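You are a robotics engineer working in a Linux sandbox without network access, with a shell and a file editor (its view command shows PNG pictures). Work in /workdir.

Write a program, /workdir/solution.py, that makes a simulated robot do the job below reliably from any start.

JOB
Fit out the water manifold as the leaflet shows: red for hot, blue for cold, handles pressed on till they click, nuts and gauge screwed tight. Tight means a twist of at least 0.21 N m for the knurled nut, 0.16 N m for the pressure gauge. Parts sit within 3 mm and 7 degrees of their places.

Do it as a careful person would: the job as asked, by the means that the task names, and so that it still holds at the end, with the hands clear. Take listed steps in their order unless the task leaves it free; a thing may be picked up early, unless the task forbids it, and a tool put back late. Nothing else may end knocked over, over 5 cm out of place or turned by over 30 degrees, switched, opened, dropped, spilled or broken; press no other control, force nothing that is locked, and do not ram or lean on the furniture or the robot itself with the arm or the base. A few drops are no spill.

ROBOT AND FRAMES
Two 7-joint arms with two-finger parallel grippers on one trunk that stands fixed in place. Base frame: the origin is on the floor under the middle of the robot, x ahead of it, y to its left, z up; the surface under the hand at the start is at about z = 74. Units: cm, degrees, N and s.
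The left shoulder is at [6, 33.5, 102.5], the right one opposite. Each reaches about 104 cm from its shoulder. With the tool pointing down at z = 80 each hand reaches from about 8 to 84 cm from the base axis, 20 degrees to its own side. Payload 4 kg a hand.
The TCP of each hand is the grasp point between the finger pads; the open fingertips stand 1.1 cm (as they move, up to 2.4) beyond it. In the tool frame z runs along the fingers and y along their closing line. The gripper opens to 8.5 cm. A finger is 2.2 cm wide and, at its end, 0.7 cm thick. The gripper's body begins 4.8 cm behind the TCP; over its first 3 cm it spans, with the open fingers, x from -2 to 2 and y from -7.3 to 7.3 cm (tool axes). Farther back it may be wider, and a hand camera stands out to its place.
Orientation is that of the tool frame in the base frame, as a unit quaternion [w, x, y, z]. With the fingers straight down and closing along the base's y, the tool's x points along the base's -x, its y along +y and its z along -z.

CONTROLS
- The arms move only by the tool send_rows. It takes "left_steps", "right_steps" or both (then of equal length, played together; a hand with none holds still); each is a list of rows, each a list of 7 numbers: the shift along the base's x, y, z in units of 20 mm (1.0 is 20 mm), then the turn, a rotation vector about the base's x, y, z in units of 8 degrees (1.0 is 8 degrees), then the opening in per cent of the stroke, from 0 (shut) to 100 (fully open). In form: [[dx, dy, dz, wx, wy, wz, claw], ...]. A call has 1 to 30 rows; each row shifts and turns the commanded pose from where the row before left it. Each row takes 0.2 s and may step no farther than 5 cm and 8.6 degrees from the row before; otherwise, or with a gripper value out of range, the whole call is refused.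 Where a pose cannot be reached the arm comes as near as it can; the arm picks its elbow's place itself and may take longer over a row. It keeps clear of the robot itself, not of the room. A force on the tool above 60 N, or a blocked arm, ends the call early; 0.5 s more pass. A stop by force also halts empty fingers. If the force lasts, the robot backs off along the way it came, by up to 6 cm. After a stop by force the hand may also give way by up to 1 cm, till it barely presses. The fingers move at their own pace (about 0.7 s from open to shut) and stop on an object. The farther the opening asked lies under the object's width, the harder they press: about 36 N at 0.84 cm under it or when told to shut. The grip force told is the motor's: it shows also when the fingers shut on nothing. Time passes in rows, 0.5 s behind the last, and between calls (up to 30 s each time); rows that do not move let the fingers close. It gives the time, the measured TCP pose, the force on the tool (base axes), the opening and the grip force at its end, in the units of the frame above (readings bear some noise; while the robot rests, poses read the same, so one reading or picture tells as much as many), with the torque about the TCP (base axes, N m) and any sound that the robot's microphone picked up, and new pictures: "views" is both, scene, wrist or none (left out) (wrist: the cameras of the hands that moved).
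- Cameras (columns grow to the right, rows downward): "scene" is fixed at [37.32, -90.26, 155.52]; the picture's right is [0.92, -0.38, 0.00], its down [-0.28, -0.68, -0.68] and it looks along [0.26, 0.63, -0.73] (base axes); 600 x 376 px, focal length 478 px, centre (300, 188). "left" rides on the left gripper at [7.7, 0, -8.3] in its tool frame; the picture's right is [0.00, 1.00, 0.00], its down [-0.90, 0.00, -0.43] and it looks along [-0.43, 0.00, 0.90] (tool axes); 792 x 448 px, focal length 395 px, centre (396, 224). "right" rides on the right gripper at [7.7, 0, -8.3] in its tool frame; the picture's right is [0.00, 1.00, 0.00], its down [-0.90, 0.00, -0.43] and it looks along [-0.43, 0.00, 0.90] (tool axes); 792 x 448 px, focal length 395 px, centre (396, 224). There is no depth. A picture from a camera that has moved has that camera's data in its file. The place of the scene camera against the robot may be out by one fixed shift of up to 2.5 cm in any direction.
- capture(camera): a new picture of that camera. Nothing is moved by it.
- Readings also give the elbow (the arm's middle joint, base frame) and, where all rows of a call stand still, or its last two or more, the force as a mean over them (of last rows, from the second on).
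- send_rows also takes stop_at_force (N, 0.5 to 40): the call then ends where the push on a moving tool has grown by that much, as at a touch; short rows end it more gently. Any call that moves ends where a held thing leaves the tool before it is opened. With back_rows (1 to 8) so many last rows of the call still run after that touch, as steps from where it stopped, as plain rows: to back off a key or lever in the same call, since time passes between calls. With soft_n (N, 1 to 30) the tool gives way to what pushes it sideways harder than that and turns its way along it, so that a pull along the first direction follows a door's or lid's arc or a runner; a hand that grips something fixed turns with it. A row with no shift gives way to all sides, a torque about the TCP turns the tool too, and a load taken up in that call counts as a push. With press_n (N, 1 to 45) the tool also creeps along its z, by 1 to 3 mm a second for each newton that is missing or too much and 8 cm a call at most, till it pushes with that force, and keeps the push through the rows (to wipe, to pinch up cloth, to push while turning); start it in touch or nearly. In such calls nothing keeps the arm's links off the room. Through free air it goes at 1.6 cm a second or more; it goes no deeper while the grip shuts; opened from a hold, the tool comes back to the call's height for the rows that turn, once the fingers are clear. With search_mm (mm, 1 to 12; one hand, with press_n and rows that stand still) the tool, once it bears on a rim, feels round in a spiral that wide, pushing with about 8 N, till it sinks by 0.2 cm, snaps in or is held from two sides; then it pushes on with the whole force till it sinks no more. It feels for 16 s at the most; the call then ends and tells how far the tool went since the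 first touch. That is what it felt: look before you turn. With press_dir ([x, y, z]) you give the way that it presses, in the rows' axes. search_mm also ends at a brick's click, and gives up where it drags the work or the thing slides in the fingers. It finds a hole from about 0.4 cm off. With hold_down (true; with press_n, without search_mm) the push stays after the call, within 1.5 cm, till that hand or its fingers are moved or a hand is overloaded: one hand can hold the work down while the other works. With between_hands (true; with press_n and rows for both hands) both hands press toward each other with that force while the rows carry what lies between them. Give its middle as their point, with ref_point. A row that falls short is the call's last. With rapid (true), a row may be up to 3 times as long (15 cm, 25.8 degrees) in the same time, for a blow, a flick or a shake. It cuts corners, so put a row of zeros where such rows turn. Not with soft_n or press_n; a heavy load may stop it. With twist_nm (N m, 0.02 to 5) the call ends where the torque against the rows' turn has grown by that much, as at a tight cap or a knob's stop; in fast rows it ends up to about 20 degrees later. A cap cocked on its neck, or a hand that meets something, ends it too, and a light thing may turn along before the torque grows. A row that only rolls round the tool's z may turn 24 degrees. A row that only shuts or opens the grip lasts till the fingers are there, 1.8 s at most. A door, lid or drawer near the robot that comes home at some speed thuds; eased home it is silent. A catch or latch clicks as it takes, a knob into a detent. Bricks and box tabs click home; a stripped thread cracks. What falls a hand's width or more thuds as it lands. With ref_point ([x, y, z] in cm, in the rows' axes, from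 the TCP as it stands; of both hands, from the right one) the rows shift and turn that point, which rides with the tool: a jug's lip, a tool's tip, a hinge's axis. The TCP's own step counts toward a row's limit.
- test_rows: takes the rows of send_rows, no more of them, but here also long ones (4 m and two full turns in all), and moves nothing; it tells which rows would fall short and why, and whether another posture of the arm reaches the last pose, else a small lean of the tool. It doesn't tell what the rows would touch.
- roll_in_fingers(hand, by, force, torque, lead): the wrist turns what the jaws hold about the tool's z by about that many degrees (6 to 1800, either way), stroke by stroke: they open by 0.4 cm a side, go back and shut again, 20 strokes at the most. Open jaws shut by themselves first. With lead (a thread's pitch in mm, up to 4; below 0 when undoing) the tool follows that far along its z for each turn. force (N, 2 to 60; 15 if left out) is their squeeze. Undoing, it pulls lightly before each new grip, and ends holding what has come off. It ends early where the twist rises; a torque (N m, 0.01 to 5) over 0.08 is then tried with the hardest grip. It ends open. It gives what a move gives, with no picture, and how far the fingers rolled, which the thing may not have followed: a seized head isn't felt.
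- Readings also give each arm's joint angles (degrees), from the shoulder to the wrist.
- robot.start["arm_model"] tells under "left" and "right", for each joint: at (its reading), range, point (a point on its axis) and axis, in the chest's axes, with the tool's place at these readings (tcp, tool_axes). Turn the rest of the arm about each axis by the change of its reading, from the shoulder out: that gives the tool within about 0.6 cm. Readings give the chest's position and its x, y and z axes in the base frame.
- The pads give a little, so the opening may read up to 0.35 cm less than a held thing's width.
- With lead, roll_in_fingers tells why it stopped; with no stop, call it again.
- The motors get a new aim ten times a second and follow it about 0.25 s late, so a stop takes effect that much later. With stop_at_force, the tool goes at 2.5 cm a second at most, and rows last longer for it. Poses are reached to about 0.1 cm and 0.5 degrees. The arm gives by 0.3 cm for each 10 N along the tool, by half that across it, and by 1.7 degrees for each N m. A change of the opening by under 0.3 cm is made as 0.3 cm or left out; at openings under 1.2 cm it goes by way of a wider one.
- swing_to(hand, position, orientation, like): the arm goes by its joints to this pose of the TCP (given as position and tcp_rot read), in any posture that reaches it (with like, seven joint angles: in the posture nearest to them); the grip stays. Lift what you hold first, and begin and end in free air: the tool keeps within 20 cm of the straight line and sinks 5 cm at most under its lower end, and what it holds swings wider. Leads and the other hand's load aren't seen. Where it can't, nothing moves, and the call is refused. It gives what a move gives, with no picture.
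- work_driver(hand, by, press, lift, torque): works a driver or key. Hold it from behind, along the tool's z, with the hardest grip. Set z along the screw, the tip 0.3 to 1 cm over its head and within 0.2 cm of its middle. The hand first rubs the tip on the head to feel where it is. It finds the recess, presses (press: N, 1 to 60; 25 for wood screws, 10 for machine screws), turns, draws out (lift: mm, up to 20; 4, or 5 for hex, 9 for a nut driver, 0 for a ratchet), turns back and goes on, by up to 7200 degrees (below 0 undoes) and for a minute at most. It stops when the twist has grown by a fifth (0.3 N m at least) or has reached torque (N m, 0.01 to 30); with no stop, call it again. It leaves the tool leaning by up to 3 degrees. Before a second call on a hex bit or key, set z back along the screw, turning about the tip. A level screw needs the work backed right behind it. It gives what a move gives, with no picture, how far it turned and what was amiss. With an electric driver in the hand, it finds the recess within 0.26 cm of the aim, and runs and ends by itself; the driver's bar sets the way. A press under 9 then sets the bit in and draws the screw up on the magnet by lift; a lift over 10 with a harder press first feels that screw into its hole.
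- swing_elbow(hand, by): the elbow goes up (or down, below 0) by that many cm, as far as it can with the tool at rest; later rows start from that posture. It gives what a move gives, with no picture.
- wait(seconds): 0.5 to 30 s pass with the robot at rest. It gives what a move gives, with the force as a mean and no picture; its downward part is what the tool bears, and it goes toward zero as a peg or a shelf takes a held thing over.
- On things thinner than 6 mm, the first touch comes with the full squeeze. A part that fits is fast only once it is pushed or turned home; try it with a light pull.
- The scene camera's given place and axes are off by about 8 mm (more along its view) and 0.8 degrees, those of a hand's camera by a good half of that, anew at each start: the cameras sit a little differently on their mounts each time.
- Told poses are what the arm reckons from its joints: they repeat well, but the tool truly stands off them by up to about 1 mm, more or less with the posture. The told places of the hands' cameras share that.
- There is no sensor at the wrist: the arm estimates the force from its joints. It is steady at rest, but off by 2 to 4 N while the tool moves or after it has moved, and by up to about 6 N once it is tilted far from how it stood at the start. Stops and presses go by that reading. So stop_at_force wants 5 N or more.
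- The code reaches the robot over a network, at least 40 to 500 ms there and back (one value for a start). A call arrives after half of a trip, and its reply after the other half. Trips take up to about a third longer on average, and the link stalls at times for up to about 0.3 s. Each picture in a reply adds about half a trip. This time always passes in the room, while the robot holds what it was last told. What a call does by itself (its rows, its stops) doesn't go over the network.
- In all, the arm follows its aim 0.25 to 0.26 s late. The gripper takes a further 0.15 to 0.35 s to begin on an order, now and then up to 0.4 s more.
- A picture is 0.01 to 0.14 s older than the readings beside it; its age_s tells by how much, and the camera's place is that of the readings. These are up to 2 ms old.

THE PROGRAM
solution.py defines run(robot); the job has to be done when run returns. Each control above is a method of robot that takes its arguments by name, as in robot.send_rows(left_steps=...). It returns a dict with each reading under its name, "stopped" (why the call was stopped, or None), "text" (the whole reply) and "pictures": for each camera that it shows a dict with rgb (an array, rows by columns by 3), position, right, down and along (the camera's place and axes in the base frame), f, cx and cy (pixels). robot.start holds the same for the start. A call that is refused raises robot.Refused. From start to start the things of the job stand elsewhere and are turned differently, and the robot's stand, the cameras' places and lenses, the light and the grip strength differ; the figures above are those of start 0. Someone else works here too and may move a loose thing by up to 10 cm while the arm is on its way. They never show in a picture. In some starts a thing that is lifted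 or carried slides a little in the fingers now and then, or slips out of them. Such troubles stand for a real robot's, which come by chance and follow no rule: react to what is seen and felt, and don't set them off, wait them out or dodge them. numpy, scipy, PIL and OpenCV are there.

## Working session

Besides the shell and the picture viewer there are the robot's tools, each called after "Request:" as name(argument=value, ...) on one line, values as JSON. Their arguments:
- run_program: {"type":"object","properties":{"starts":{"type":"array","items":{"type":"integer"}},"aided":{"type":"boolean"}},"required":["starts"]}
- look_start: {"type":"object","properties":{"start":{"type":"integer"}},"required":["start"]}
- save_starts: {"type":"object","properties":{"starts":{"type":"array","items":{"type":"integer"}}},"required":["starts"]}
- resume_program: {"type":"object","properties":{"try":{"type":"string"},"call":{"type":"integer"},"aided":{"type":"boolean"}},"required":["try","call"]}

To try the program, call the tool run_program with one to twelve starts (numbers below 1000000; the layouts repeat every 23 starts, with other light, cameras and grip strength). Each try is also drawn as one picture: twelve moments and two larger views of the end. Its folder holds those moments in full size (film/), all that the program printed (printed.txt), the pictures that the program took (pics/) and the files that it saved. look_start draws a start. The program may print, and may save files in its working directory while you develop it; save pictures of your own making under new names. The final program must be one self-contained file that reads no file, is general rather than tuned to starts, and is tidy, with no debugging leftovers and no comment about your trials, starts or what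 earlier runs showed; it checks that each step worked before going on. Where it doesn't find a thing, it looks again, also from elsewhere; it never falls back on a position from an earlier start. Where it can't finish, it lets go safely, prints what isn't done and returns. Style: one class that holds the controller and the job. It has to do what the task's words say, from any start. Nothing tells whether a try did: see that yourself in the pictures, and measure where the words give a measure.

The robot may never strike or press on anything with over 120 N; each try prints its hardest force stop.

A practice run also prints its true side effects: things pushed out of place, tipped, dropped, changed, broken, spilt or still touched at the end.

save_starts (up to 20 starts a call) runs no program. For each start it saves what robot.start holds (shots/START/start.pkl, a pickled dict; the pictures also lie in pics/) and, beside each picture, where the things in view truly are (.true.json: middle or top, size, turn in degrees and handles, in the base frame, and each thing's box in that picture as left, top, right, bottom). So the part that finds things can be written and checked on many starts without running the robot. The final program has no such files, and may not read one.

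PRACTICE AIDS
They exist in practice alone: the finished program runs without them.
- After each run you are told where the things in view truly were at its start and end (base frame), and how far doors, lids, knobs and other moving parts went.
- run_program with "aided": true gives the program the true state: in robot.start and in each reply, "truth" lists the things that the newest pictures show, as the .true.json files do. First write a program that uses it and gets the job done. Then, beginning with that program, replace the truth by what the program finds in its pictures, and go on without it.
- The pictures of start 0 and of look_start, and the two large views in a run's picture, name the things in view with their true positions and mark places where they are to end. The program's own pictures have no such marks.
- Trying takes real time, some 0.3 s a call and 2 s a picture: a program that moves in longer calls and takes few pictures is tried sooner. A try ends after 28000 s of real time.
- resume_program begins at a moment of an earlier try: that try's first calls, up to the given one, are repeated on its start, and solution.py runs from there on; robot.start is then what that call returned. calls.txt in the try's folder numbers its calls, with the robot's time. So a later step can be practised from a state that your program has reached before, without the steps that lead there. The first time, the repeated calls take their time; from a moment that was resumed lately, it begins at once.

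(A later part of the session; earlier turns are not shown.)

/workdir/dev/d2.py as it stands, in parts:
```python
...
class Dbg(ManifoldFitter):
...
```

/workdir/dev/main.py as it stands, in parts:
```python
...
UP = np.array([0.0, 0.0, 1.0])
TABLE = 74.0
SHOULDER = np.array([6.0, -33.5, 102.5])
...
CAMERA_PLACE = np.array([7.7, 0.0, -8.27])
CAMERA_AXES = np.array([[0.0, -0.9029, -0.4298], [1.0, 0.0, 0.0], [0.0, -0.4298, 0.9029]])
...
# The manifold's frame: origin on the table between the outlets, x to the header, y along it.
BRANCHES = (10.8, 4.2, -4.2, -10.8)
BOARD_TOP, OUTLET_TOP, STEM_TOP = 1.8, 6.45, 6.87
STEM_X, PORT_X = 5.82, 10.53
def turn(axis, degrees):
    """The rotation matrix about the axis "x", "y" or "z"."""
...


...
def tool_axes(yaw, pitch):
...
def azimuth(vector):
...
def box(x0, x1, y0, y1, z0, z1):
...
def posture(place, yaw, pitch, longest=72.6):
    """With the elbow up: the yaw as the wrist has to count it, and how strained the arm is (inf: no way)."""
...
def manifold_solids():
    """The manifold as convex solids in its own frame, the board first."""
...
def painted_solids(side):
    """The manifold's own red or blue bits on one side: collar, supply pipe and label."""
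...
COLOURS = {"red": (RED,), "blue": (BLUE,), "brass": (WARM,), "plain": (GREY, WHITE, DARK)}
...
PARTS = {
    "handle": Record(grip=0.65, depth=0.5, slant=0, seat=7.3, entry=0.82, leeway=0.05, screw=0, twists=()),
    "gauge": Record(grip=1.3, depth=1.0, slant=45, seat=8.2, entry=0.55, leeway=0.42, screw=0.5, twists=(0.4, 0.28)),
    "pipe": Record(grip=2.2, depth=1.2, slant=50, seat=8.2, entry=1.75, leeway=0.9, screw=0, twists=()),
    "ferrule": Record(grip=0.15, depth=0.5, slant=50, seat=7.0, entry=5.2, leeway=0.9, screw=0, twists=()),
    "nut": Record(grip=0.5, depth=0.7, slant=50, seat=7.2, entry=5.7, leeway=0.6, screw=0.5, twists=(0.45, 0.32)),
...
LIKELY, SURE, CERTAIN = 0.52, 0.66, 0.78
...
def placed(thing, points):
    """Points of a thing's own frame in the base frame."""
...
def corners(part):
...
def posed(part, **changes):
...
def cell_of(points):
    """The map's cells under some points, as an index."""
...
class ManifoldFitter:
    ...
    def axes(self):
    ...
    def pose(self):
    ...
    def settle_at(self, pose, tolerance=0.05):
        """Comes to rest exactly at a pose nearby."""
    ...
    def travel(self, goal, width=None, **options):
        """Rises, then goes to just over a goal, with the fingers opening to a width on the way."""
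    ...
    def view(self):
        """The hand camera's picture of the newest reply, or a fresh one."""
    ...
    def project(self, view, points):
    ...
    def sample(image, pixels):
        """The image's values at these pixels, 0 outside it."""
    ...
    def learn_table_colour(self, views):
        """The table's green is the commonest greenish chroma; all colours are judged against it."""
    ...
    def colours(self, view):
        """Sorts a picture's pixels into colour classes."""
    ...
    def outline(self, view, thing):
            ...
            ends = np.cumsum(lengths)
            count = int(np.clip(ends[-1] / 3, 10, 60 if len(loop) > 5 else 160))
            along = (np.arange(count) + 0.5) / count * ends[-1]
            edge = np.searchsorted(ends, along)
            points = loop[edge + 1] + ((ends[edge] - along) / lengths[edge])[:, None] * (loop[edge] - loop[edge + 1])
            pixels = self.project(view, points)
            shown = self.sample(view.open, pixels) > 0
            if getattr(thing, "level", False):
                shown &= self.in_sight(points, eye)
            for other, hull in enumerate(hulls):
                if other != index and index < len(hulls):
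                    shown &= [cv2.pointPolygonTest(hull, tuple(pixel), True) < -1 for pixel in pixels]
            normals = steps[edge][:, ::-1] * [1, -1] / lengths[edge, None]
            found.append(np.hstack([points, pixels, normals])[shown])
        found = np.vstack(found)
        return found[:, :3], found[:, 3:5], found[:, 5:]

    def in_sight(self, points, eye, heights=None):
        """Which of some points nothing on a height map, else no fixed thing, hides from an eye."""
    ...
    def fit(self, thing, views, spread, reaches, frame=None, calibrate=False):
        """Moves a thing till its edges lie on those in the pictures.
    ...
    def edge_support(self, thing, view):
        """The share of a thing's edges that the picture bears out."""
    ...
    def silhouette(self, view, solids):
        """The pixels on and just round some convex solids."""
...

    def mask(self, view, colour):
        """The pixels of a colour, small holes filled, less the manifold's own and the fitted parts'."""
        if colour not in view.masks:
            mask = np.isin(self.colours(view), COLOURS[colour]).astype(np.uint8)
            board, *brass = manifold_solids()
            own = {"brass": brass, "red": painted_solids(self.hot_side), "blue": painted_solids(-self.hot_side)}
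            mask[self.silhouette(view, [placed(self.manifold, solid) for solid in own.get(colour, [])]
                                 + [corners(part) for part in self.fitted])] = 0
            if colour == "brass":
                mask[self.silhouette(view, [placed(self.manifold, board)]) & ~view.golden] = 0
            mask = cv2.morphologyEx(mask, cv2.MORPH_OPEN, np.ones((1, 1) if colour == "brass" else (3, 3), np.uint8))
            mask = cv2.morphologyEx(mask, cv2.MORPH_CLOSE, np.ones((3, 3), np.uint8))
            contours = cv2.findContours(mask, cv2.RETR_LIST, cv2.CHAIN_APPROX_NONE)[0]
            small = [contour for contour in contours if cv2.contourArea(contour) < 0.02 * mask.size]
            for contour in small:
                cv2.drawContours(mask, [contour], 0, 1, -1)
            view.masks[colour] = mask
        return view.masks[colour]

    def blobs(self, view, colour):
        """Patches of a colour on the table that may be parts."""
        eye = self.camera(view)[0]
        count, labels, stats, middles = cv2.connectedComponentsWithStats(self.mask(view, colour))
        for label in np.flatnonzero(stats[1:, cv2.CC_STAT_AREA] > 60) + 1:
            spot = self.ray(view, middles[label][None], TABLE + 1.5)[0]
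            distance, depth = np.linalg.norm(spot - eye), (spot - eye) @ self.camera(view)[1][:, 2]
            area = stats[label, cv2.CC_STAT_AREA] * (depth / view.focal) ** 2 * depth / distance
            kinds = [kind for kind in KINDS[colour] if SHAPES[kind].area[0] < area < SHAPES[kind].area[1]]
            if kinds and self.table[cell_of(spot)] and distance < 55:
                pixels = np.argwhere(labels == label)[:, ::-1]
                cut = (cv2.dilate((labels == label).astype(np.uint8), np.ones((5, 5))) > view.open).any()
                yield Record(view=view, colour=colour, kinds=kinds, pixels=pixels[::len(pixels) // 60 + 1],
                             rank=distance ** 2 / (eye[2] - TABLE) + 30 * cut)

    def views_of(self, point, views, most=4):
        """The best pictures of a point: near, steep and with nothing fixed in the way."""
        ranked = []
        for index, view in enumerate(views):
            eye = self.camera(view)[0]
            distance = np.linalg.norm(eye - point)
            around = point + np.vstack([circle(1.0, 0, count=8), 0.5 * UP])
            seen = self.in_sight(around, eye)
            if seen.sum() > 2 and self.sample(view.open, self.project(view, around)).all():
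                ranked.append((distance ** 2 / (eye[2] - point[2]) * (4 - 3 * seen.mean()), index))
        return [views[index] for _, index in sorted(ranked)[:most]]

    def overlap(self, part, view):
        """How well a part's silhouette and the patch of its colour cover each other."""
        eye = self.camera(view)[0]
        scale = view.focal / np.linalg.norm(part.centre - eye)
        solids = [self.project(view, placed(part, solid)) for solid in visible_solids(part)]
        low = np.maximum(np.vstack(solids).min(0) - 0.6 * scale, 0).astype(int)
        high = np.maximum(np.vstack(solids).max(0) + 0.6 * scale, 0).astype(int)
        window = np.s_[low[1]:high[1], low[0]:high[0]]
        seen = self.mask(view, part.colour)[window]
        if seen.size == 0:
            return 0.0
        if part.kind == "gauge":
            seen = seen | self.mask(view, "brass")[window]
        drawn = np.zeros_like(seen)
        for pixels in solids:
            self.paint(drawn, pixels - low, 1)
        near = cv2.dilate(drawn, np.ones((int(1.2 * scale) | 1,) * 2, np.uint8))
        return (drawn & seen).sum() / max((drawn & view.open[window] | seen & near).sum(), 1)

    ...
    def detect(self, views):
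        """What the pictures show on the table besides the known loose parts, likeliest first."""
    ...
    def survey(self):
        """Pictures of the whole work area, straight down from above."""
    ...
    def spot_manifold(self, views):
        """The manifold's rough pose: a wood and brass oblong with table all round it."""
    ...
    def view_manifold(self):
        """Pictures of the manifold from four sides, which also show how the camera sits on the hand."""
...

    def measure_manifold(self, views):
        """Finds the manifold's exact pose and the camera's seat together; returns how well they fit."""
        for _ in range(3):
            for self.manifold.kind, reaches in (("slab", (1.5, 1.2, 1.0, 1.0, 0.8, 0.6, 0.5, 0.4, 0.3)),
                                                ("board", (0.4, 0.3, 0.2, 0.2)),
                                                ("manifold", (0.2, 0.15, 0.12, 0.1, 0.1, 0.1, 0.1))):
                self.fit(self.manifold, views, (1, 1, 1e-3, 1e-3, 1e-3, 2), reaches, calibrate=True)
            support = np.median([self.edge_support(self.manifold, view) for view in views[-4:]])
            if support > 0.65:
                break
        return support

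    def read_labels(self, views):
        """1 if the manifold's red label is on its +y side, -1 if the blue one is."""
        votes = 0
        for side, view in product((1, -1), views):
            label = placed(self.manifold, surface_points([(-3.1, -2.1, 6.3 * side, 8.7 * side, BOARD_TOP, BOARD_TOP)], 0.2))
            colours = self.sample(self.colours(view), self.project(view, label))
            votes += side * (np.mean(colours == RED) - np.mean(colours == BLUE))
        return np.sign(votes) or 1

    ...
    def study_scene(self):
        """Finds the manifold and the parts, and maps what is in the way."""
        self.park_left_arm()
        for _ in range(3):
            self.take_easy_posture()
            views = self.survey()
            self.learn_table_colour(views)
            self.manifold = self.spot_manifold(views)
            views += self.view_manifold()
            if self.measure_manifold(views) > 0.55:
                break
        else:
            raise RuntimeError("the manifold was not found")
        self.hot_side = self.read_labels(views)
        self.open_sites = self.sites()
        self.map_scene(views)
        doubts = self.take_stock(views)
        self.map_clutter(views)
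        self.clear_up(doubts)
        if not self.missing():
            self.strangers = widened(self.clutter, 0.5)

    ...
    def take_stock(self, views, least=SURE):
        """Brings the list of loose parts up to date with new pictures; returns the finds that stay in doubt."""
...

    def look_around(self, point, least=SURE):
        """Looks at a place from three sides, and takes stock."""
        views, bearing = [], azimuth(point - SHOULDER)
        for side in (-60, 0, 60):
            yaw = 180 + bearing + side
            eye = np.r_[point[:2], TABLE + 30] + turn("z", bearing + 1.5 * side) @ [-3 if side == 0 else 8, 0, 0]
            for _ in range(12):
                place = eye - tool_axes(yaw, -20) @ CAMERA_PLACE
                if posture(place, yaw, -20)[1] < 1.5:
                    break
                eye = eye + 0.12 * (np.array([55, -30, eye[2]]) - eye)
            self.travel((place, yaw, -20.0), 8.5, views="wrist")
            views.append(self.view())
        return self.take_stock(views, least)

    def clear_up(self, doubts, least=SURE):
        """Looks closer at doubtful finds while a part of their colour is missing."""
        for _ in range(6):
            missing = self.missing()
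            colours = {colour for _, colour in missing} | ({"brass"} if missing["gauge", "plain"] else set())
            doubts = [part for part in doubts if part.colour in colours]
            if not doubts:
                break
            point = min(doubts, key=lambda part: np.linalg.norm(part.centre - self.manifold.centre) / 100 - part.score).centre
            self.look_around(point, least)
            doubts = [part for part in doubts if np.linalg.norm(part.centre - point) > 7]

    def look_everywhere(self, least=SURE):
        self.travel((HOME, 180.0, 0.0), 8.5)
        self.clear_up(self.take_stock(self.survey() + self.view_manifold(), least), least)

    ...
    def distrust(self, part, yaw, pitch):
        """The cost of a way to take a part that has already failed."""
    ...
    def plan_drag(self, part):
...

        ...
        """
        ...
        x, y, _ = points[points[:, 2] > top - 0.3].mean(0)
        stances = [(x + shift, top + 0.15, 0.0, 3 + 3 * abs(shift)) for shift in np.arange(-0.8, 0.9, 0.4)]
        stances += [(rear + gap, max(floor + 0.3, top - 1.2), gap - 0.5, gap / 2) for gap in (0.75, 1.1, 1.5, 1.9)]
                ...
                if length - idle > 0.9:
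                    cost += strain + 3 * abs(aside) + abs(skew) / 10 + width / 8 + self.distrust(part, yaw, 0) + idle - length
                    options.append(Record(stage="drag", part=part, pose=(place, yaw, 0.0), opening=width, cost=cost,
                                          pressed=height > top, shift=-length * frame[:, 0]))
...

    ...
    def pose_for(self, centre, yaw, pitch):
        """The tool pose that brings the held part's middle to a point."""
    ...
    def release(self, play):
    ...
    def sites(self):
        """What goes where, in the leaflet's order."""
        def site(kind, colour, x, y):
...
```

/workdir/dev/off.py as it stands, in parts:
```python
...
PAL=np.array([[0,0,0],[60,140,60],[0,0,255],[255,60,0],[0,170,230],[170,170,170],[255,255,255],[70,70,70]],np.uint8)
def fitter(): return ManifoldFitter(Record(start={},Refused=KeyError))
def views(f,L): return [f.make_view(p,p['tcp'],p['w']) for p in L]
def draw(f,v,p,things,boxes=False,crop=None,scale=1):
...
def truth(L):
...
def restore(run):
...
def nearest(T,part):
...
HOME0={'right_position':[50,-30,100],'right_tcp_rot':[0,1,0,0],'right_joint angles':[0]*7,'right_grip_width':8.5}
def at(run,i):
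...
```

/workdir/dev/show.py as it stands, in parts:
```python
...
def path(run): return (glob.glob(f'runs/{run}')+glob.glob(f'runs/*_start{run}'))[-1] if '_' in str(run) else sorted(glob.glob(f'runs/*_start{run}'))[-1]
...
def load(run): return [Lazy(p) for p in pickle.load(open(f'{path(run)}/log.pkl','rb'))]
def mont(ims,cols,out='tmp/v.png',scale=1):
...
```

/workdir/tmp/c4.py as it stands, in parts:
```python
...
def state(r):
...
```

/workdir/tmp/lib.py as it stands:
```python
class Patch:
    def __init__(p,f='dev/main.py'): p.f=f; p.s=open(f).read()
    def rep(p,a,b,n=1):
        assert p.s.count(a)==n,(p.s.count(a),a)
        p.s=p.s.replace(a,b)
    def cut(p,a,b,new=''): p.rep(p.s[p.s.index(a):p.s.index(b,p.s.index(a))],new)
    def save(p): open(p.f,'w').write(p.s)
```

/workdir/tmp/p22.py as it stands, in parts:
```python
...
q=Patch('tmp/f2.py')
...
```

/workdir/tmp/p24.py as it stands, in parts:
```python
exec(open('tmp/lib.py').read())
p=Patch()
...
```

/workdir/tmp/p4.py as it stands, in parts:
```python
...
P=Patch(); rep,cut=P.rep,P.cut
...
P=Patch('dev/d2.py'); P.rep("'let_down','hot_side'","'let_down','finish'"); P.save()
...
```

```bash
cd /workdir; grep -E "v(77|80|83)\] (drag|next)" runs/028_start334/notes.txt | cut -c1-200; cat dev/calls.py; python - <<'EOF'
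import pickle
C=pickle.load(open('runs/028_start334/calls.pkl','rb'))
idx=[i for i,c in enumerate(C) if c['tag']=='drag']
runs=[]; 
for i in idx:
    if not runs or i>runs[-1][-1]+1: runs.append([])
    runs[-1].append(i)
for r in runs[:3]:
    for i in r:
        c=C[i]; print(i,{k:v for k,v in c['kw'].items() if k!='views'},c['right_position'],c['right_force'],c['right_grip_width'],str(c['stopped'])[:60])
    print()
EOF
```

```text
[417 t868 v77] next_plan (ferrule[ 57.5  -34.29  81.  ] l0) => <drag ferrule[ 63.6  -24.51  76.3 ] l0 s0.79 [ 63.2 -23.5  79.4] 180 by [-2.5 -0.   0. ]> | tcp [ 60.73 -19.82  93.59] w 8.51
[423 t885 v77] drag (<drag ferrule[ 63.6  -24.51  76.3 ] l0 s0.79 [ 63.2 -23.5  79.4] 180 by [-2.5 -0.   0. ]>) => None | tcp [ 60.69 -23.47  80.84] w 0.0
[428 t896 v80] next_plan (ferrule[ 57.5  -34.29  81.  ] l0) => <drag ferrule[ 63.6  -24.48  76.3 ] l0 s0.80 [ 63.2 -23.4  79.4] 180 by [-2.5 -0.   0. ]> | tcp [ 58.27 -20.7   93.61] w 8.51
[433 t911 v80] drag (<drag ferrule[ 63.6  -24.48  76.3 ] l0 s0.80 [ 63.2 -23.4  79.4] 180 by [-2.5 -0.   0. ]>) => None | tcp [ 60.65 -23.45  80.81] w 0.0
[438 t922 v83] next_plan (ferrule[ 57.5  -34.29  81.  ] l0) => <drag ferrule[ 63.59 -24.46  76.3 ] l0 s0.79 [ 63.2 -23.6  79.4] 180 by [-2.5 -0.   0. ]> | tcp [ 58.17 -20.77  93.52] w 8.51
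[444 t939 v83] drag (<drag ferrule[ 63.59 -24.46  76.3 ] l0 s0.79 [ 63.2 -23.6  79.4] 180 by [-2.5 -0.   0. ]>) => None | tcp [ 60.7  -23.6   80.87] w 0.0
import sys; sys.path.insert(0,'dev')
from show import *
from scipy.spatial.transform import Rotation
np.set_printoptions(suppress=True,precision=2,linewidth=200)
C=pickle.load(open(f'{path(sys.argv[1])}/calls.pkl','rb'))
base={'name','tag','kw','time','right_position','right_tcp_rot','right_force','right_ft_torque','right_grip_width','right_finger_force','right_joint angles','right_elbow','truth','stopped'}
for i in eval(sys.argv[2]):
    c=C[i]
    if 'right_position' not in c: print(i,c['name']); continue
    A=Rotation.from_quat(np.roll(c['right_tcp_rot'],-1)).as_matrix()
    kw={k:v for k,v in c['kw'].items() if k not in('views','hand','press_dir')}
    print(i,c['tag'],c['name'] if c['name']!='send_rows' else '',*[f'{k[:9]}={v}' for k,v in kw.items()],f"t{c['time']:.0f}",np.array(c['right_position']),f"y{np.degrees(np.arctan2(A[1,1],A[0,1]))-90:.0f} p{np.degrees(np.arctan2(-A[2,0],-A[2,2])):.1f} w{c['right_grip_width']}",'F',np.round(c['right_force']),
      ('J',np.round(c['right_joint angles']).astype(int).tolist()) if len(sys.argv)>3 else '',(c['stopped'] or '')[:110],{k[:60]:str(v)[:200] for k,v in c.items() if k not in base} or '')
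351 {'hand': 'right', 'by': 30} [56.68, -11.62, 93.51] [-0.5, -0.4, -0.2] 8.51 None
352 {'right_steps': 6} [60.25, -15.98, 84.26] [0.4, -1.9, -0.2] 8.04 None
353 {'right_steps': 12, 'stop_at_force': 8} [60.27, -15.97, 78.64] [-1.3, -1.7, 1.8] 8.04 None
354 {'right_steps': 9, 'stop_at_force': 5} [60.44, -15.95, 77.95] [-0.2, -2.1, 5.9] 8.09 None
355 {'right_steps': 30, 'stop_at_force': 15, 'press_n': 6, 'press_dir': [0, 0, -1]} [48.23, -15.94, 77.62] [-0.9, -2.0, -1.5] 8.04 None
356 {'right_steps': 4, 'stop_at_force': 15, 'press_n': 6, 'press_dir': [0, 0, -1]} [46.68, -15.95, 76.8] [0.1, -2.7, 1.3] 8.04 None
357 {'right_steps': 1} [46.67, -15.96, 78.84] [0.0, -2.6, -0.2] 8.04 None

417 {'hand': 'right', 'by': 30} [60.73, -19.79, 93.56] [0.2, -1.4, -0.5] 8.51 None
418 {'right_steps': 13} [63.08, -23.4, 84.86] [1.0, -2.4, -1.7] 0.0 None
419 {'right_steps': 11, 'stop_at_force': 8} [63.19, -23.48, 79.77] [-0.3, -3.2, -0.1] 0.0 None
420 {'right_steps': 9, 'stop_at_force': 5} [63.31, -23.5, 79.34] [2.1, -1.2, -0.1] 0.0 stopped in row 9 (right hand): the force on the tool changed
421 {'right_steps': 7, 'stop_at_force': 15, 'press_n': 6, 'press_dir': [0, 0, -1]} [61.18, -23.51, 79.34] [4.4, -2.5, 7.7] 0.0 None
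422 {'right_steps': 1} [60.69, -23.47, 80.84] [-1.5, -4.1, -1.8] 0.0 None

428 {'right_steps': 13} [63.19, -23.47, 84.79] [1.1, -1.7, -0.7] 0.0 None
429 {'right_steps': 11, 'stop_at_force': 8} [63.2, -23.42, 79.68] [0.8, -1.3, 2.8] 0.0 None
430 {'right_steps': 8, 'stop_at_force': 5} [63.27, -23.48, 79.35] [0.2, -3.1, 0.1] 0.0 stopped in row 8 (right hand): the force on the tool changed
431 {'right_steps': 7, 'stop_at_force': 15, 'press_n': 6, 'press_dir': [0, 0, -1]} [61.16, -23.5, 79.34] [6.3, -5.0, 5.3] 0.0 None
432 {'right_steps': 1} [60.65, -23.45, 80.81] [-1.0, -1.2, -0.5] 0.0 None
```

```bash
cd /workdir; cat > tmp/g3.py <<'EOF'
exec(open('dev/off.py').read())
ims=[]
for run,c,idx in (('028_start330',(69.6,-19.4,76.3),(42,43,44,49,50,51)),('028_start332',(65.2,-31.8,76.3),(51,52,53,105,106,107)),('028_start333',(57.9,-30.8,74.5),(81,82,83,93,94,95))):
    f,L=at(run,idx[0]); V=views(f,[L[i] for i in idx]); c=np.array(c); row=[];row2=[]
    for v,i in zip(V,idx):
        row.append(draw(f,v,L[i],[],crop=(c,3,160),scale=2))
        m=f.mask(v,'brass'); row2.append(draw(f,v,dict(rgb=(PAL[f.colours(v)][:,:,::-1]//2+m[...,None]*120).astype(np.uint8)),[],crop=(c,3,160),scale=2))
    ims+=row+row2
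mont(ims,6)
EOF
python tmp/g3.py
```

```text
(no output)
```

View /workdir/tmp/v.png

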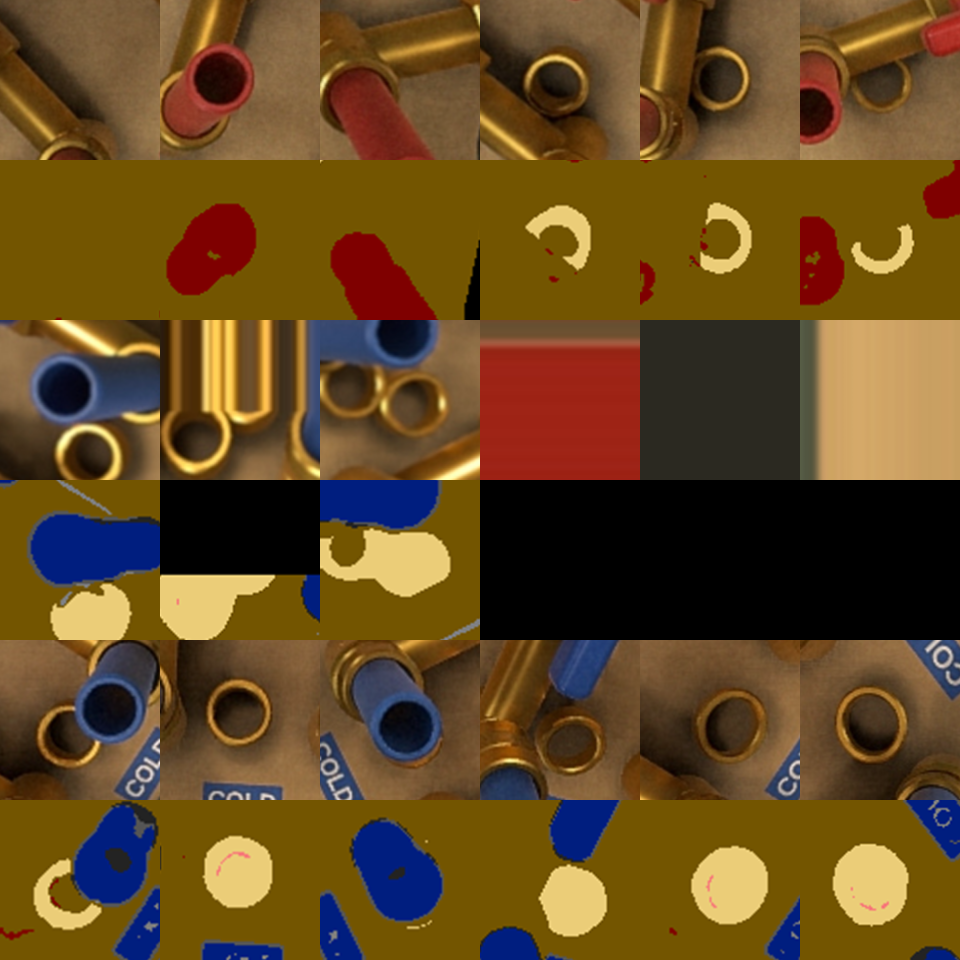

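```bash
cd /workdir; cat > tmp/g4.py <<'EOF'
# detection of ferrules / nuts lying on the board, for each look_around triple of some runs
exec(open('dev/off.py').read())
import re
from multiprocessing import Pool
def job(run):
    out=[]
    ends=[int(re.search(r' v(\d+)\]',l)[1]) for l in open(f'runs/{run}/notes.txt') if '] look_around' in l]
    f0,L=restore(run); last=None
    for e in ends:
        f=fitter(); vars(f).update(vars(f0)); f.reading=dict(HOME0); f.fitted=L[e-1]['fitted']; f.loose=[]
        f.open_sites=[s for s in f.sites() if not any(s.kind==q.kind and np.linalg.norm(s.centre-q.centre)<1 for q in f.fitted)]
        f.loose=[p for p in L[e-1]['loose'] if not f.board[cell_of(p.centre)]]
        T=[t for t in truth(L[e-3:e]) if f.board[cell_of(np.array(t['centre']))] and t['centre'][2]<78.5 and any(k in t['name'] for k in ('ferrule','nut','handle',' pipe'))]
        key=str([np.round(t['centre']) for t in T])
        if not T or key==last: continue
        last=key
        D=f.detect(views(f,L[e-3:e]))
        for t in T:
            s=[p.score for p in D if p.kind and p.kind in t['name'] and np.linalg.norm(p.centre-t['centre'])<0.5]
            out.append(f"{t['name'].split()[-1][0]}{e}:{100*max(s,default=0):.0f}")
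        out+=[f"FALSE{p.kind[0]}{e}:{100*p.score:.0f}" for p in D if p.score>0.55 and not nearest(truth(L[e-3:e]),p) and f.board[cell_of(p.centre)]]
    return run[-3:]+' '+' '.join(out)
if __name__=='__main__':
    cv2.setNumThreads(1)
    with Pool(2) as P:
        for s in P.imap(job,[d[5:] for a in sys.argv[1:] for d in sorted(glob.glob('runs/'+a)) if glob.os.path.exists(d+'/log.pkl')]): print(s,flush=True)
EOF
time timeout 550 python tmp/g4.py '027_*' '028_*'
```

```text
331 f43:71 f50:66 f50:76 f55:0 f61:74 f61:70 f64:71 f75:79 n111:85 n120:81 n120:71 n124:42
330 f45:74 f52:46 f52:66 f59:0 f59:70 f62:0
332 f42:69 f49:55 f49:0 f54:61 f54:47 f111:57 f151:0 f166:46 n166:72
333 f46:72 f81:79 f84:61
334 f41:78 f59:79 f59:81 f62:78 f77:79 f113:82 n113:0
real	0m10.619s
user	0m18.003s
sys	0m0.263s
```

```bash
cd /workdir; cat > tmp/p25.py <<'EOF'
exec(open('tmp/lib.py').read())
p=Patch()
p.cut('    def mask(self','    def blobs(self','''    def unhidden(self, view):
        """The pixels that show neither the fingers, nor the manifold's brass, nor a fitted part."""
        if "unhidden" not in view.masks:
            solids = [placed(self.manifold, solid) for solid in manifold_solids()[1:]] + [corners(part) for part in self.fitted]
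            view.masks["unhidden"] = view.open & ~self.silhouette(view, solids)
        return view.masks["unhidden"]

    def mask(self, view, colour):
        """The pixels of a colour, small holes filled, less the manifold's own and the fitted parts'."""
        if colour not in view.masks:
            mask = np.isin(self.colours(view), COLOURS[colour]).astype(np.uint8)
            own = {"red": painted_solids(self.hot_side), "blue": painted_solids(-self.hot_side)}
            mask[self.silhouette(view, [placed(self.manifold, solid) for solid in own.get(colour, [])]
                                 + [corners(part) for part in self.fitted])] = 0
            if colour == "brass":
                mask &= self.unhidden(view)
                mask[self.silhouette(view, [placed(self.manifold, manifold_solids()[0])]) & ~view.golden] = 0
            else:
                mask = cv2.morphologyEx(mask, cv2.MORPH_OPEN, np.ones((3, 3), np.uint8))
            mask = cv2.morphologyEx(mask, cv2.MORPH_CLOSE, np.ones((3, 3), np.uint8))
            for contour in cv2.findContours(mask, cv2.RETR_LIST, cv2.CHAIN_APPROX_NONE)[0]:
                patch = cv2.convexHull(contour) if colour == "brass" else contour
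                if cv2.contourArea(patch) < 0.02 * mask.size:
                    cv2.drawContours(mask, [patch], 0, 1, -1)
            view.masks[colour] = mask
        return view.masks[colour]

''')
p.rep('''            seen = self.in_sight(around, eye)
            if seen.sum() > 2 and self.sample(view.open, self.project(view, around)).all():
                ranked''','''            pixels = self.project(view, around)
            seen = self.in_sight(around, eye) & ((self.sample(self.unhidden(view), pixels) > 0) | (point[2] > TABLE + 5))
            if seen.sum() > 2 and self.sample(view.open, pixels).all():
                ranked''')
p.rep('''        return (drawn & seen).sum() / max((drawn & view.open[window] | seen & near).sum(), 1)''',
'''        shown = self.unhidden(view) if getattr(part, "level", False) else view.open
        return (drawn & seen).sum() / max((drawn & shown[window] | seen & near).sum(), drawn.sum() / 3, 1)''')
p.rep('''                shown &= self.in_sight(points, eye)''','''                shown &= self.in_sight(points, eye) & (self.sample(self.unhidden(view), pixels) > 0)''')
p.save()
EOF
cp dev/main.py dev/main_028.py; python tmp/p25.py; time timeout 550 python tmp/g4.py '027_*' '028_*'; cat tmp/a2.py
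```

```text
331 f43:79 f50:81 f50:79 f55:90 f61:79 f61:77 f64:79 f75:82 n111:88 n120:85 n120:71 n124:63
330 f45:83 f52:76 f52:74 f59:82 f59:80 f62:84
332 f42:75 f49:0 f49:0 f54:67 f54:0 f111:77 f151:0 f166:68 n166:74
333 f46:78 f81:78 f84:85
334 f41:83 f59:82 f59:84 f62:81 f77:80 f113:84 n113:0
exec(open('dev/off.py').read())
from multiprocessing import Pool
def job(r):
    import io,contextlib
    o=io.StringIO()
    with contextlib.redirect_stdout(o):
        L=load(r)[:12]; f=fitter(); f.reading=dict(HOME0)
        V=views(f,L); f.learn_table_colour(V[:8]); f.manifold=f.spot_manifold(V[:8]); sup=f.measure_manifold(V); t=time.time()
        f.hot_side=f.read_labels(V); f.open_sites=f.sites(); f.map_scene(V); doubts=f.take_stock(V); f.map_clutter(V)
        print(r[4:],len(f.loose),round(time.time()-t),'s','doubts',[f'{p.kind}{p.score:.2f}' for p in doubts[:2]],'min %.2f'%min(p.score for p in f.loose),[f'{p.centre[:2].round()} l{lean(p):.0f} {p.score:.2f}' for p in f.loose if p.kind=='gauge'])
        T=truth(L); used=set()
        for p in f.loose:
            t=nearest(T,p)
            if (t is None and p.kind!='gauge') or t and np.linalg.norm(p.centre-t['centre'])>0.35: print('   ',p.kind,p.colour,p.centre.round(1),round(lean(p)),round(p.score,2),'' if t is None else p.centre-t['centre'])
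            if t: used.add(id(t))
        for t in T:
            if id(t) not in used and any(k in t['name'] for k in('handle','nut','gauge','ferrule',' pipe')): print('    MISSED',t['name'],t['centre'])
        pickle.dump({k:v for k,v in vars(f).items() if k!='robot'},open(f'tmp/state_{r}.pkl','wb'))
    return o.getvalue()
if __name__=='__main__':
    cv2.setNumThreads(1)
    rs=[d[5:] for a in sys.argv[1:] for d in sorted(glob.glob(f'runs/{a}'),key=lambda d:int(d.split('start')[1]))]
    with Pool(2) as P:
        for s in P.imap(job,rs): print(s,end='')
real	0m8.030s
user	0m13.497s
sys	0m0.258s
```

```bash
cd /workdir; timeout 280 python tmp/a2.py '026_*' '022_*' '013_*' > tmp/o2.txt; cp dev/main.py tmp/new.py; cp dev/main_028.py dev/main.py; timeout 280 python tmp/a2.py '026_*' '022_*' '013_*' > tmp/o1.txt; cp tmp/new.py dev/main.py; python - <<'EOF'
import re
def rd(f):
    D={};k=None
    for l in open(f):
        if l.startswith('start'): k=l.split()[0][5:]; D[k]=[int(l.split()[1]),float(re.search(r'min ([\d.]+)',l)[1]),re.search(r'doubts (\[.*?\])',l)[1],[]]
        else: D[k][3].append(l.strip()[:70])
    return D
A,B=rd('tmp/o1.txt'),rd('tmp/o2.txt')
for k in A:
    if A[k][0]!=B[k][0] or abs(A[k][1]-B[k][1])>0.02 or len(A[k][3])!=len(B[k][3]) : print(k,A[k],'\n   ',B[k])
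print(len(A),len(B),[ (k,B[k][2]) for k in B if re.search(r'0\.[6-9]',B[k][2])])
EOF
```

```text
313 [10, 0.67, "['ferrule0.66', 'gauge0.65']", ['handle blue [ 37.2 -46.1  74.8] 103 0.87 [-0.35  0.06 -0.01]', 'ferrule brass [ 47.  -21.3  74.5] 0 0.79 [-0.37  0.01  0.  ]', 'nut plain [43.5  5.2 75.2] 0 0.74 [-0.39  0.22  0.  ]', 'nut plain [45.5 -2.  75.2] 0 0.67 [-0.58  0.58  0.  ]', 'MISSED ferrule [58.6, -41.0, 74.5]', 'MISSED ferrule [54.3, -54.8, 74.5]', 'MISSED ferrule [50.6, -50.2, 74.5]', 'MISSED red valve handle [72.9, -47.6, 74.8]', 'MISSED knurled nut [53.8, -3.0, 75.2]', 'MISSED blue valve handle [88.0, -48.7, 74.8]']] 
    [12, 0.67, "['gauge0.65', 'handle0.65']", ['handle blue [ 37.2 -46.1  74.8] 103 0.87 [-0.35  0.06 -0.01]', 'ferrule brass [ 47.  -21.3  74.5] 0 0.78 [-0.38  0.02  0.  ]', 'nut plain [43.5  5.2 75.2] 0 0.74 [-0.39  0.22  0.  ]', 'ferrule brass [ 58.6 -41.4  74.5] 0 0.68 [-0.03 -0.44  0.  ]', 'nut plain [45.5 -2.  75.2] 0 0.67 [-0.58  0.58  0.  ]', 'MISSED ferrule [50.6, -50.2, 74.5]', 'MISSED red valve handle [72.9, -47.6, 74.8]', 'MISSED knurled nut [53.8, -3.0, 75.2]', 'MISSED blue valve handle [88.0, -48.7, 74.8]']]
315 [17, 0.73, "['nut0.52', 'gauge0.47']", []] 
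    [17, 0.75, "['nut0.52', 'gauge0.47']", []]
318 [17, 0.8, "['pipe0.60', 'gauge0.43']", []] 
    [17, 0.77, "['pipe0.60', 'gauge0.43']", []]
235 [17, 0.79, "['gauge0.40', 'gauge0.39']", []] 
    [17, 0.76, "['gauge0.40', 'gauge0.39']", []]
239 [17, 0.77, "['gauge0.41', 'nut0.31']", []] 
    [17, 0.81, "['gauge0.41', 'nut0.31']", []]
25 25 [('312', "['nut0.71', 'nut0.47']"), ('313', "['gauge0.65', 'handle0.65']"), ('314', "['nut0.77', 'ferrule0.43']"), ('318', "['pipe0.60', 'gauge0.43']"), ('320', "['ferrule0.75', 'ferrule0.50']"), ('321', "['nut0.72', 'nut0.40']"), ('230', "['pipe0.62', 'nut0.61']"), ('231', "['handle0.60', 'ferrule0.56']")]
```

```bash
cd /workdir; head -4 runs/026_start313/notes.txt | cut -c1-160; cat > tmp/g5.py <<'EOF'
exec(open('dev/off.py').read())
for r in sorted(glob.glob('runs/026_*')+glob.glob('runs/022_*')+glob.glob('runs/028_*')):
    r=r[5:]; L=load(r)[:12]; f=fitter(); V=views(f,L); f.learn_table_colour(V[:8]); f.manifold=f.spot_manifold(V[:8]); c0=f.manifold.centre.copy(); sup=f.measure_manifold(V)
    g=pickle.load(open(f'runs/{r}/state.pkl','rb'))
    print(r[-3:],f"{sup:.2f} {np.linalg.norm(c0-g['manifold'].centre):.1f} {np.linalg.norm(f.manifold.centre-g['manifold'].centre):.2f}",end=' | ')
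    if r[-3:]=='313': print('\n',c0,f.manifold.centre,g['manifold'].centre,f.mount.place-CAMERA_PLACE,g['mount'].place-CAMERA_PLACE,Rotation.from_matrix(CAMERA_AXES.T@f.mount.axes).as_rotvec(degrees=True),Rotation.from_matrix(CAMERA_AXES.T@g['mount'].axes).as_rotvec(degrees=True))
EOF
timeout 500 python tmp/g5.py
```

```text
[28 t102 v24] clear_up  => None | tcp [ 59.27 -23.57  92.98] w 8.51
[28 t102 v24] study_scene () => None | tcp [ 59.27 -23.57  92.98] w 8.51
[28 t102 v24] plan_rescue () => None | tcp [ 59.27 -23.57  92.98] w 8.51
[28 t102 v24] next_plan (handle[ 63.29 -12.64  81.3 ] l0) => <stand handle[ 52.2  -44.51  74.79] l103 s0.92 hold[33. 45.] sk0 -> [ 61.9 -51.7  76.3][260. -58.]>
230 0.77 0.3 0.00 | 231 0.76 0.5 0.00 | 232 0.80 0.5 0.00 | 233 0.76 0.3 0.00 | 235 0.78 1.1 0.00 | 236 0.81 0.4 0.00 | 237 0.77 0.1 0.00 | 239 0.77 0.5 0.00 | 240 0.77 0.5 0.00 | 241 0.77 0.7 0.00 | 243 0.79 0.6 0.00 | 248 0.77 0.1 0.00 | 303 0.78 0.6 0.00 | 307 0.78 0.5 0.00 | 311 0.77 0.8 0.00 | 312 0.77 0.8 0.00 | 313 0.43 1.0 0.38 | 
 [ 56.5  -23.75  74.  ] [ 57.33 -23.8   74.  ] [ 57.48 -23.45  74.  ] [0.73 0.49 0.97] [0.   0.34 1.37] [-0.35 -0.78 -0.52] [ 0.92 -0.56 -0.16]
314 0.79 0.6 0.00 | 315 0.78 0.0 0.00 | 316 0.78 0.4 0.00 | 318 0.77 0.5 0.00 | 319 0.78 0.2 0.00 | 320 0.78 0.4 0.00 | 321 0.79 0.3 0.00 | 330 0.76 0.3 0.00 | 332 0.76 0.7 0.00 | 333 0.74 0.2 0.00 | 334 0.76 0.0 0.00 | 
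```

```bash
cd /workdir; cat > tmp/g6.py <<'EOF'
exec(open('dev/off.py').read())
from multiprocessing import Pool
RS=[r[5:] for r in sorted(glob.glob('runs/026_*')+glob.glob('runs/022_*')+glob.glob('runs/028_*'))]
def dev(g): return np.r_[(g['mount'].place-CAMERA_PLACE)@CAMERA_AXES,Rotation.from_matrix(CAMERA_AXES.T@g['mount'].axes).as_rotvec(degrees=True)]
D=np.array([dev(pickle.load(open(f'runs/{r}/state.pkl','rb'))) for r in RS])
def job(r):
    L=load(r)[:12]; g=pickle.load(open(f'runs/{r}/state.pkl','rb')); R=np.random.default_rng(int(r[-3:])); out=[]
    for k in range(4):
        f=fitter(); d=R.normal(size=6)*D.std(0)*1.6
        f.mount.place=g['mount'].place+CAMERA_AXES@d[:3]; f.mount.axes=g['mount'].axes@Rotation.from_rotvec(d[3:],degrees=True).as_matrix()
        V=views(f,L); f.learn_table_colour(V[:8]); f.manifold=f.spot_manifold(V[:8]); sup=f.measure_manifold(V)
        out.append((sup,np.linalg.norm(f.manifold.centre-g['manifold'].centre),np.linalg.norm(f.mount.place-g['mount'].place)))
    return out
if __name__=='__main__':
    print(D.std(0),np.abs(D).max(0)); cv2.setNumThreads(1)
    with Pool(2) as P: O=np.array(P.map(job,RS))
    bad=(O[...,1]>0.05)|(O[...,2]>0.15); print(bad.sum(),bad.size,[(RS[i][-3:],*O[i,k].round(2).tolist()) for i,k in np.argwhere(bad)])
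EOF
time timeout 570 python tmp/g6.py
```

```text
[0.27 0.26 0.57 0.36 0.28 0.28] [0.79 0.63 1.38 1.12 0.7  0.66]
12 112 [('231', 0.29, 0.94, 1.04), ('232', 0.27, 0.84, 1.35), ('233', 0.42, 0.97, 1.85), ('236', 0.35, 0.93, 1.79), ('243', 0.32, 1.05, 1.07), ('303', 0.31, 0.98, 1.0), ('307', 0.4, 1.22, 2.17), ('315', 0.33, 1.08, 2.93), ('316', 0.42, 0.6, 2.78), ('321', 0.33, 1.06, 2.19), ('332', 0.36, 0.36, 2.49), ('333', 0.4, 0.6, 1.32)]
real	2m0.608s
user	3m30.876s
sys	0m0.732s
```

```bash
cd /workdir; cat > tmp/p26.py <<'EOF'
exec(open('tmp/lib.py').read())
p=Patch()
p.cut('    def measure_manifold(self','    def read_labels(self','''    def measure_manifold(self, views):
        """Finds the manifold's exact pose and the camera's seat together; returns whether they fit the pictures."""
        rough, told, fits = self.manifold, self.mount, []
        for shift in np.vstack([np.zeros(3), [[0, 0, 1], [0, 0, -1]], box(-0.5, 0.5, -0.5, 0.5, -0.7, 0.7)]):
            self.manifold, self.mount = posed(rough), posed(told, place=told.place + CAMERA_AXES @ shift)
            for self.manifold.kind, reaches in 2 * (("slab", (1.5, 1.2, 1.0, 1.0, 0.8, 0.6, 0.5, 0.4, 0.3)),
                                                    ("board", (0.4, 0.3, 0.2, 0.2)),
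                                                    ("manifold", (0.2, 0.15, 0.12, 0.1, 0.1, 0.1, 0.1))):
                self.fit(self.manifold, views, (1, 1, 1e-3, 1e-3, 1e-3, 2), reaches, calibrate=True)
            support = np.median([self.edge_support(self.manifold, view) for view in views[-4:]])
            fits.append((support, self.manifold, self.mount))
            if support > 0.65:
                break
        support, manifold, mount = max(fits, key=lambda fit: fit[0])
        self.manifold, self.mount = (manifold, mount) if support > 0.55 else (rough, told)
        return support > 0.55

''')
p.rep('if self.measure_manifold(views) > 0.55:','if self.measure_manifold(views):')
p.save()
EOF
python tmp/p26.py; time timeout 570 python tmp/g6.py
```

```text
[0.27 0.26 0.57 0.36 0.28 0.28] [0.79 0.63 1.38 1.12 0.7  0.66]
1 112 [('243', 0.0, 1.1, 1.49)]
real	2m22.700s
user	4m9.621s
sys	0m0.788s
```

```bash
cd /workdir; cat > tmp/p27.py <<'EOF'
exec(open('tmp/lib.py').read())
p=Patch()
p.rep('for shift in np.arange(-0.8, 0.9, 0.4)]','for shift in np.arange(-1.2, 0.9, 0.2)]')
p.rep('''                    cost += strain + 3 * abs(aside) + abs(skew) / 10 + width / 8 + self.distrust(part, yaw, 0) + idle - length
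''','''                    cost += strain + 3 * abs(aside) + abs(skew) / 10 + width / 8 + 3 * (angle % 180 == 0)
                    cost += self.distrust(part, yaw, 0) + idle - length
''')
p.cut('    def look_around(self','    def clear_up(self','''    def view_channels(self, channels=CHANNELS):
        """Pictures straight down into the channels between the manifold's branches."""
        views = []
        for index, y in enumerate(channels):
            for x in (-2.0, 8.0)[::-1 if index % 2 else 1]:
                eye = placed(self.manifold, np.array([x, y, 28.0]))
                self.travel((eye - tool_axes(180.0, -25.0) @ CAMERA_PLACE, 180.0, -25.0), 8.5, views="wrist")
                views.append(self.view())
        return views

    def look_around(self, point, least=SURE):
        """Looks at a place from three sides, also into the channels if it is on the board, and takes stock."""
        views, bearing = [], azimuth(point - SHOULDER)
        for side in (-60, 0, 60):
            yaw = 180 + bearing + side
            eye = np.r_[point[:2], TABLE + 30] + turn("z", bearing + 1.5 * side) @ [-3 if side == 0 else 8, 0, 0]
            for _ in range(12):
                place = eye - tool_axes(yaw, -20) @ CAMERA_PLACE
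                if posture(place, yaw, -20)[1] < 1.5:
                    break
                eye = eye + 0.12 * (np.array([55, -30, eye[2]]) - eye)
            self.travel((place, yaw, -20.0), 8.5, views="wrist")
            views.append(self.view())
        if self.board[cell_of(point)]:
            across = (point - self.manifold.centre) @ self.manifold.axes[:, 1]
            views += self.view_channels([y for y in CHANNELS if abs(y - across) < 8])
        return self.take_stock(views, least)

''')
p.rep('self.survey() + self.view_manifold(), least), least)','self.survey() + self.view_manifold() + self.view_channels(), least), least)')
p.rep('''BRANCHES = (10.8, 4.2, -4.2, -10.8)
''','''BRANCHES, CHANNELS = (10.8, 4.2, -4.2, -10.8), (7.5, 0.0, -7.5)
''')
p.save()
EOF
python tmp/p27.py; cat > dev/d4.py <<'EOF'

RNG=np.random.default_rng()
def _put_on(s,site,pose):
    n=getattr(s,'dropped',None)
    if n is None: n=s.dropped=set(); s.spots=[]
    if id(site) not in n and RNG.random()<CHANCE.get(site.kind,0):
        n.add(id(site))
        own=RNG.random()<OWN
        for _ in range(30):
            goal=placed(s.manifold,np.array([RNG.uniform(-1,8),RNG.choice([-7.5,0,7.5,-7.5,7.5,0,13,-13])+RNG.uniform(-1.5,1.5),3.]))
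            if all(np.linalg.norm(goal-q)>5 for q in s.spots[-3:]): break
        s.spots.append(goal)
        if own:
            s.travel(pose); seat,y,p=s.pose_for(site.centre,*pose[1:]); s.settle_at((seat+UP*(PARTS[site.kind].entry+0.5),y,p))
        else: s.travel(s.pose_for(goal,*pose[1:]))
        s.release(0.8)
        raise RuntimeError('TESTDROP '+site.kind+' own'*own)
    return _put(s,site,pose)
_put=Dbg.put_on; Dbg.put_on=_put_on
_screw=Dbg.screw
Dbg.screw=lambda s,site: True if not getattr(s,'dropped',None) or id(site) not in s.dropped else _screw(s,site)
_every=Dbg.look_everywhere
def _look(s,*a):
    s.every=getattr(s,'every',0)+1
    if s.every<4 and len(s.robot.calls)<900: _every(s,*a)
Dbg.look_everywhere=_look
CHANCE=dict(ferrule=1,nut=0.5,pipe=0.15); OWN=0
EOF
cat dev/main.py dev/d2.py dev/d4.py > solution.py; python -c "import solution"; timeout 300 python tmp/f2.py ferrule
```

```text
ferrule [0.23 0.65 1.  ] 64 [([2.4, -8.3], 0, '', 'push-1.5', 1), ([6.0, 1.2], 90, '', 'topo-12.0', 0), ([3.8, -1.1], 0, '', 'topo-10.0', 1), ([7.2, 6.3], 90, '', 'topo-13.5', 1), ([6.5, 8.2], 90, '', 'top-13.0', 1), ([3.4, -8.0], 0, '', 'push-2.5', 1), ([2.3, -7.5], 0, '', 'push-1.5', 1), ([6.5, 0.8], 90, '', 'top-2.5', 0), ([-1.1, -7.9], 0, '', 'topo-5.0', 0), ([6.9, 8.0], 0, '', 'topo-5.5', 1), ([4.1, 1.6], 0, '', 'topo-10.5', 1), ([-1.1, -6.4], 0, '', 'topo-5.0', 0), ([3.7, -0.6], 0, '', 'topo-10.0', 1), ([4.9, -0.0], 0, '', 'topo-11.0', 1)]
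```

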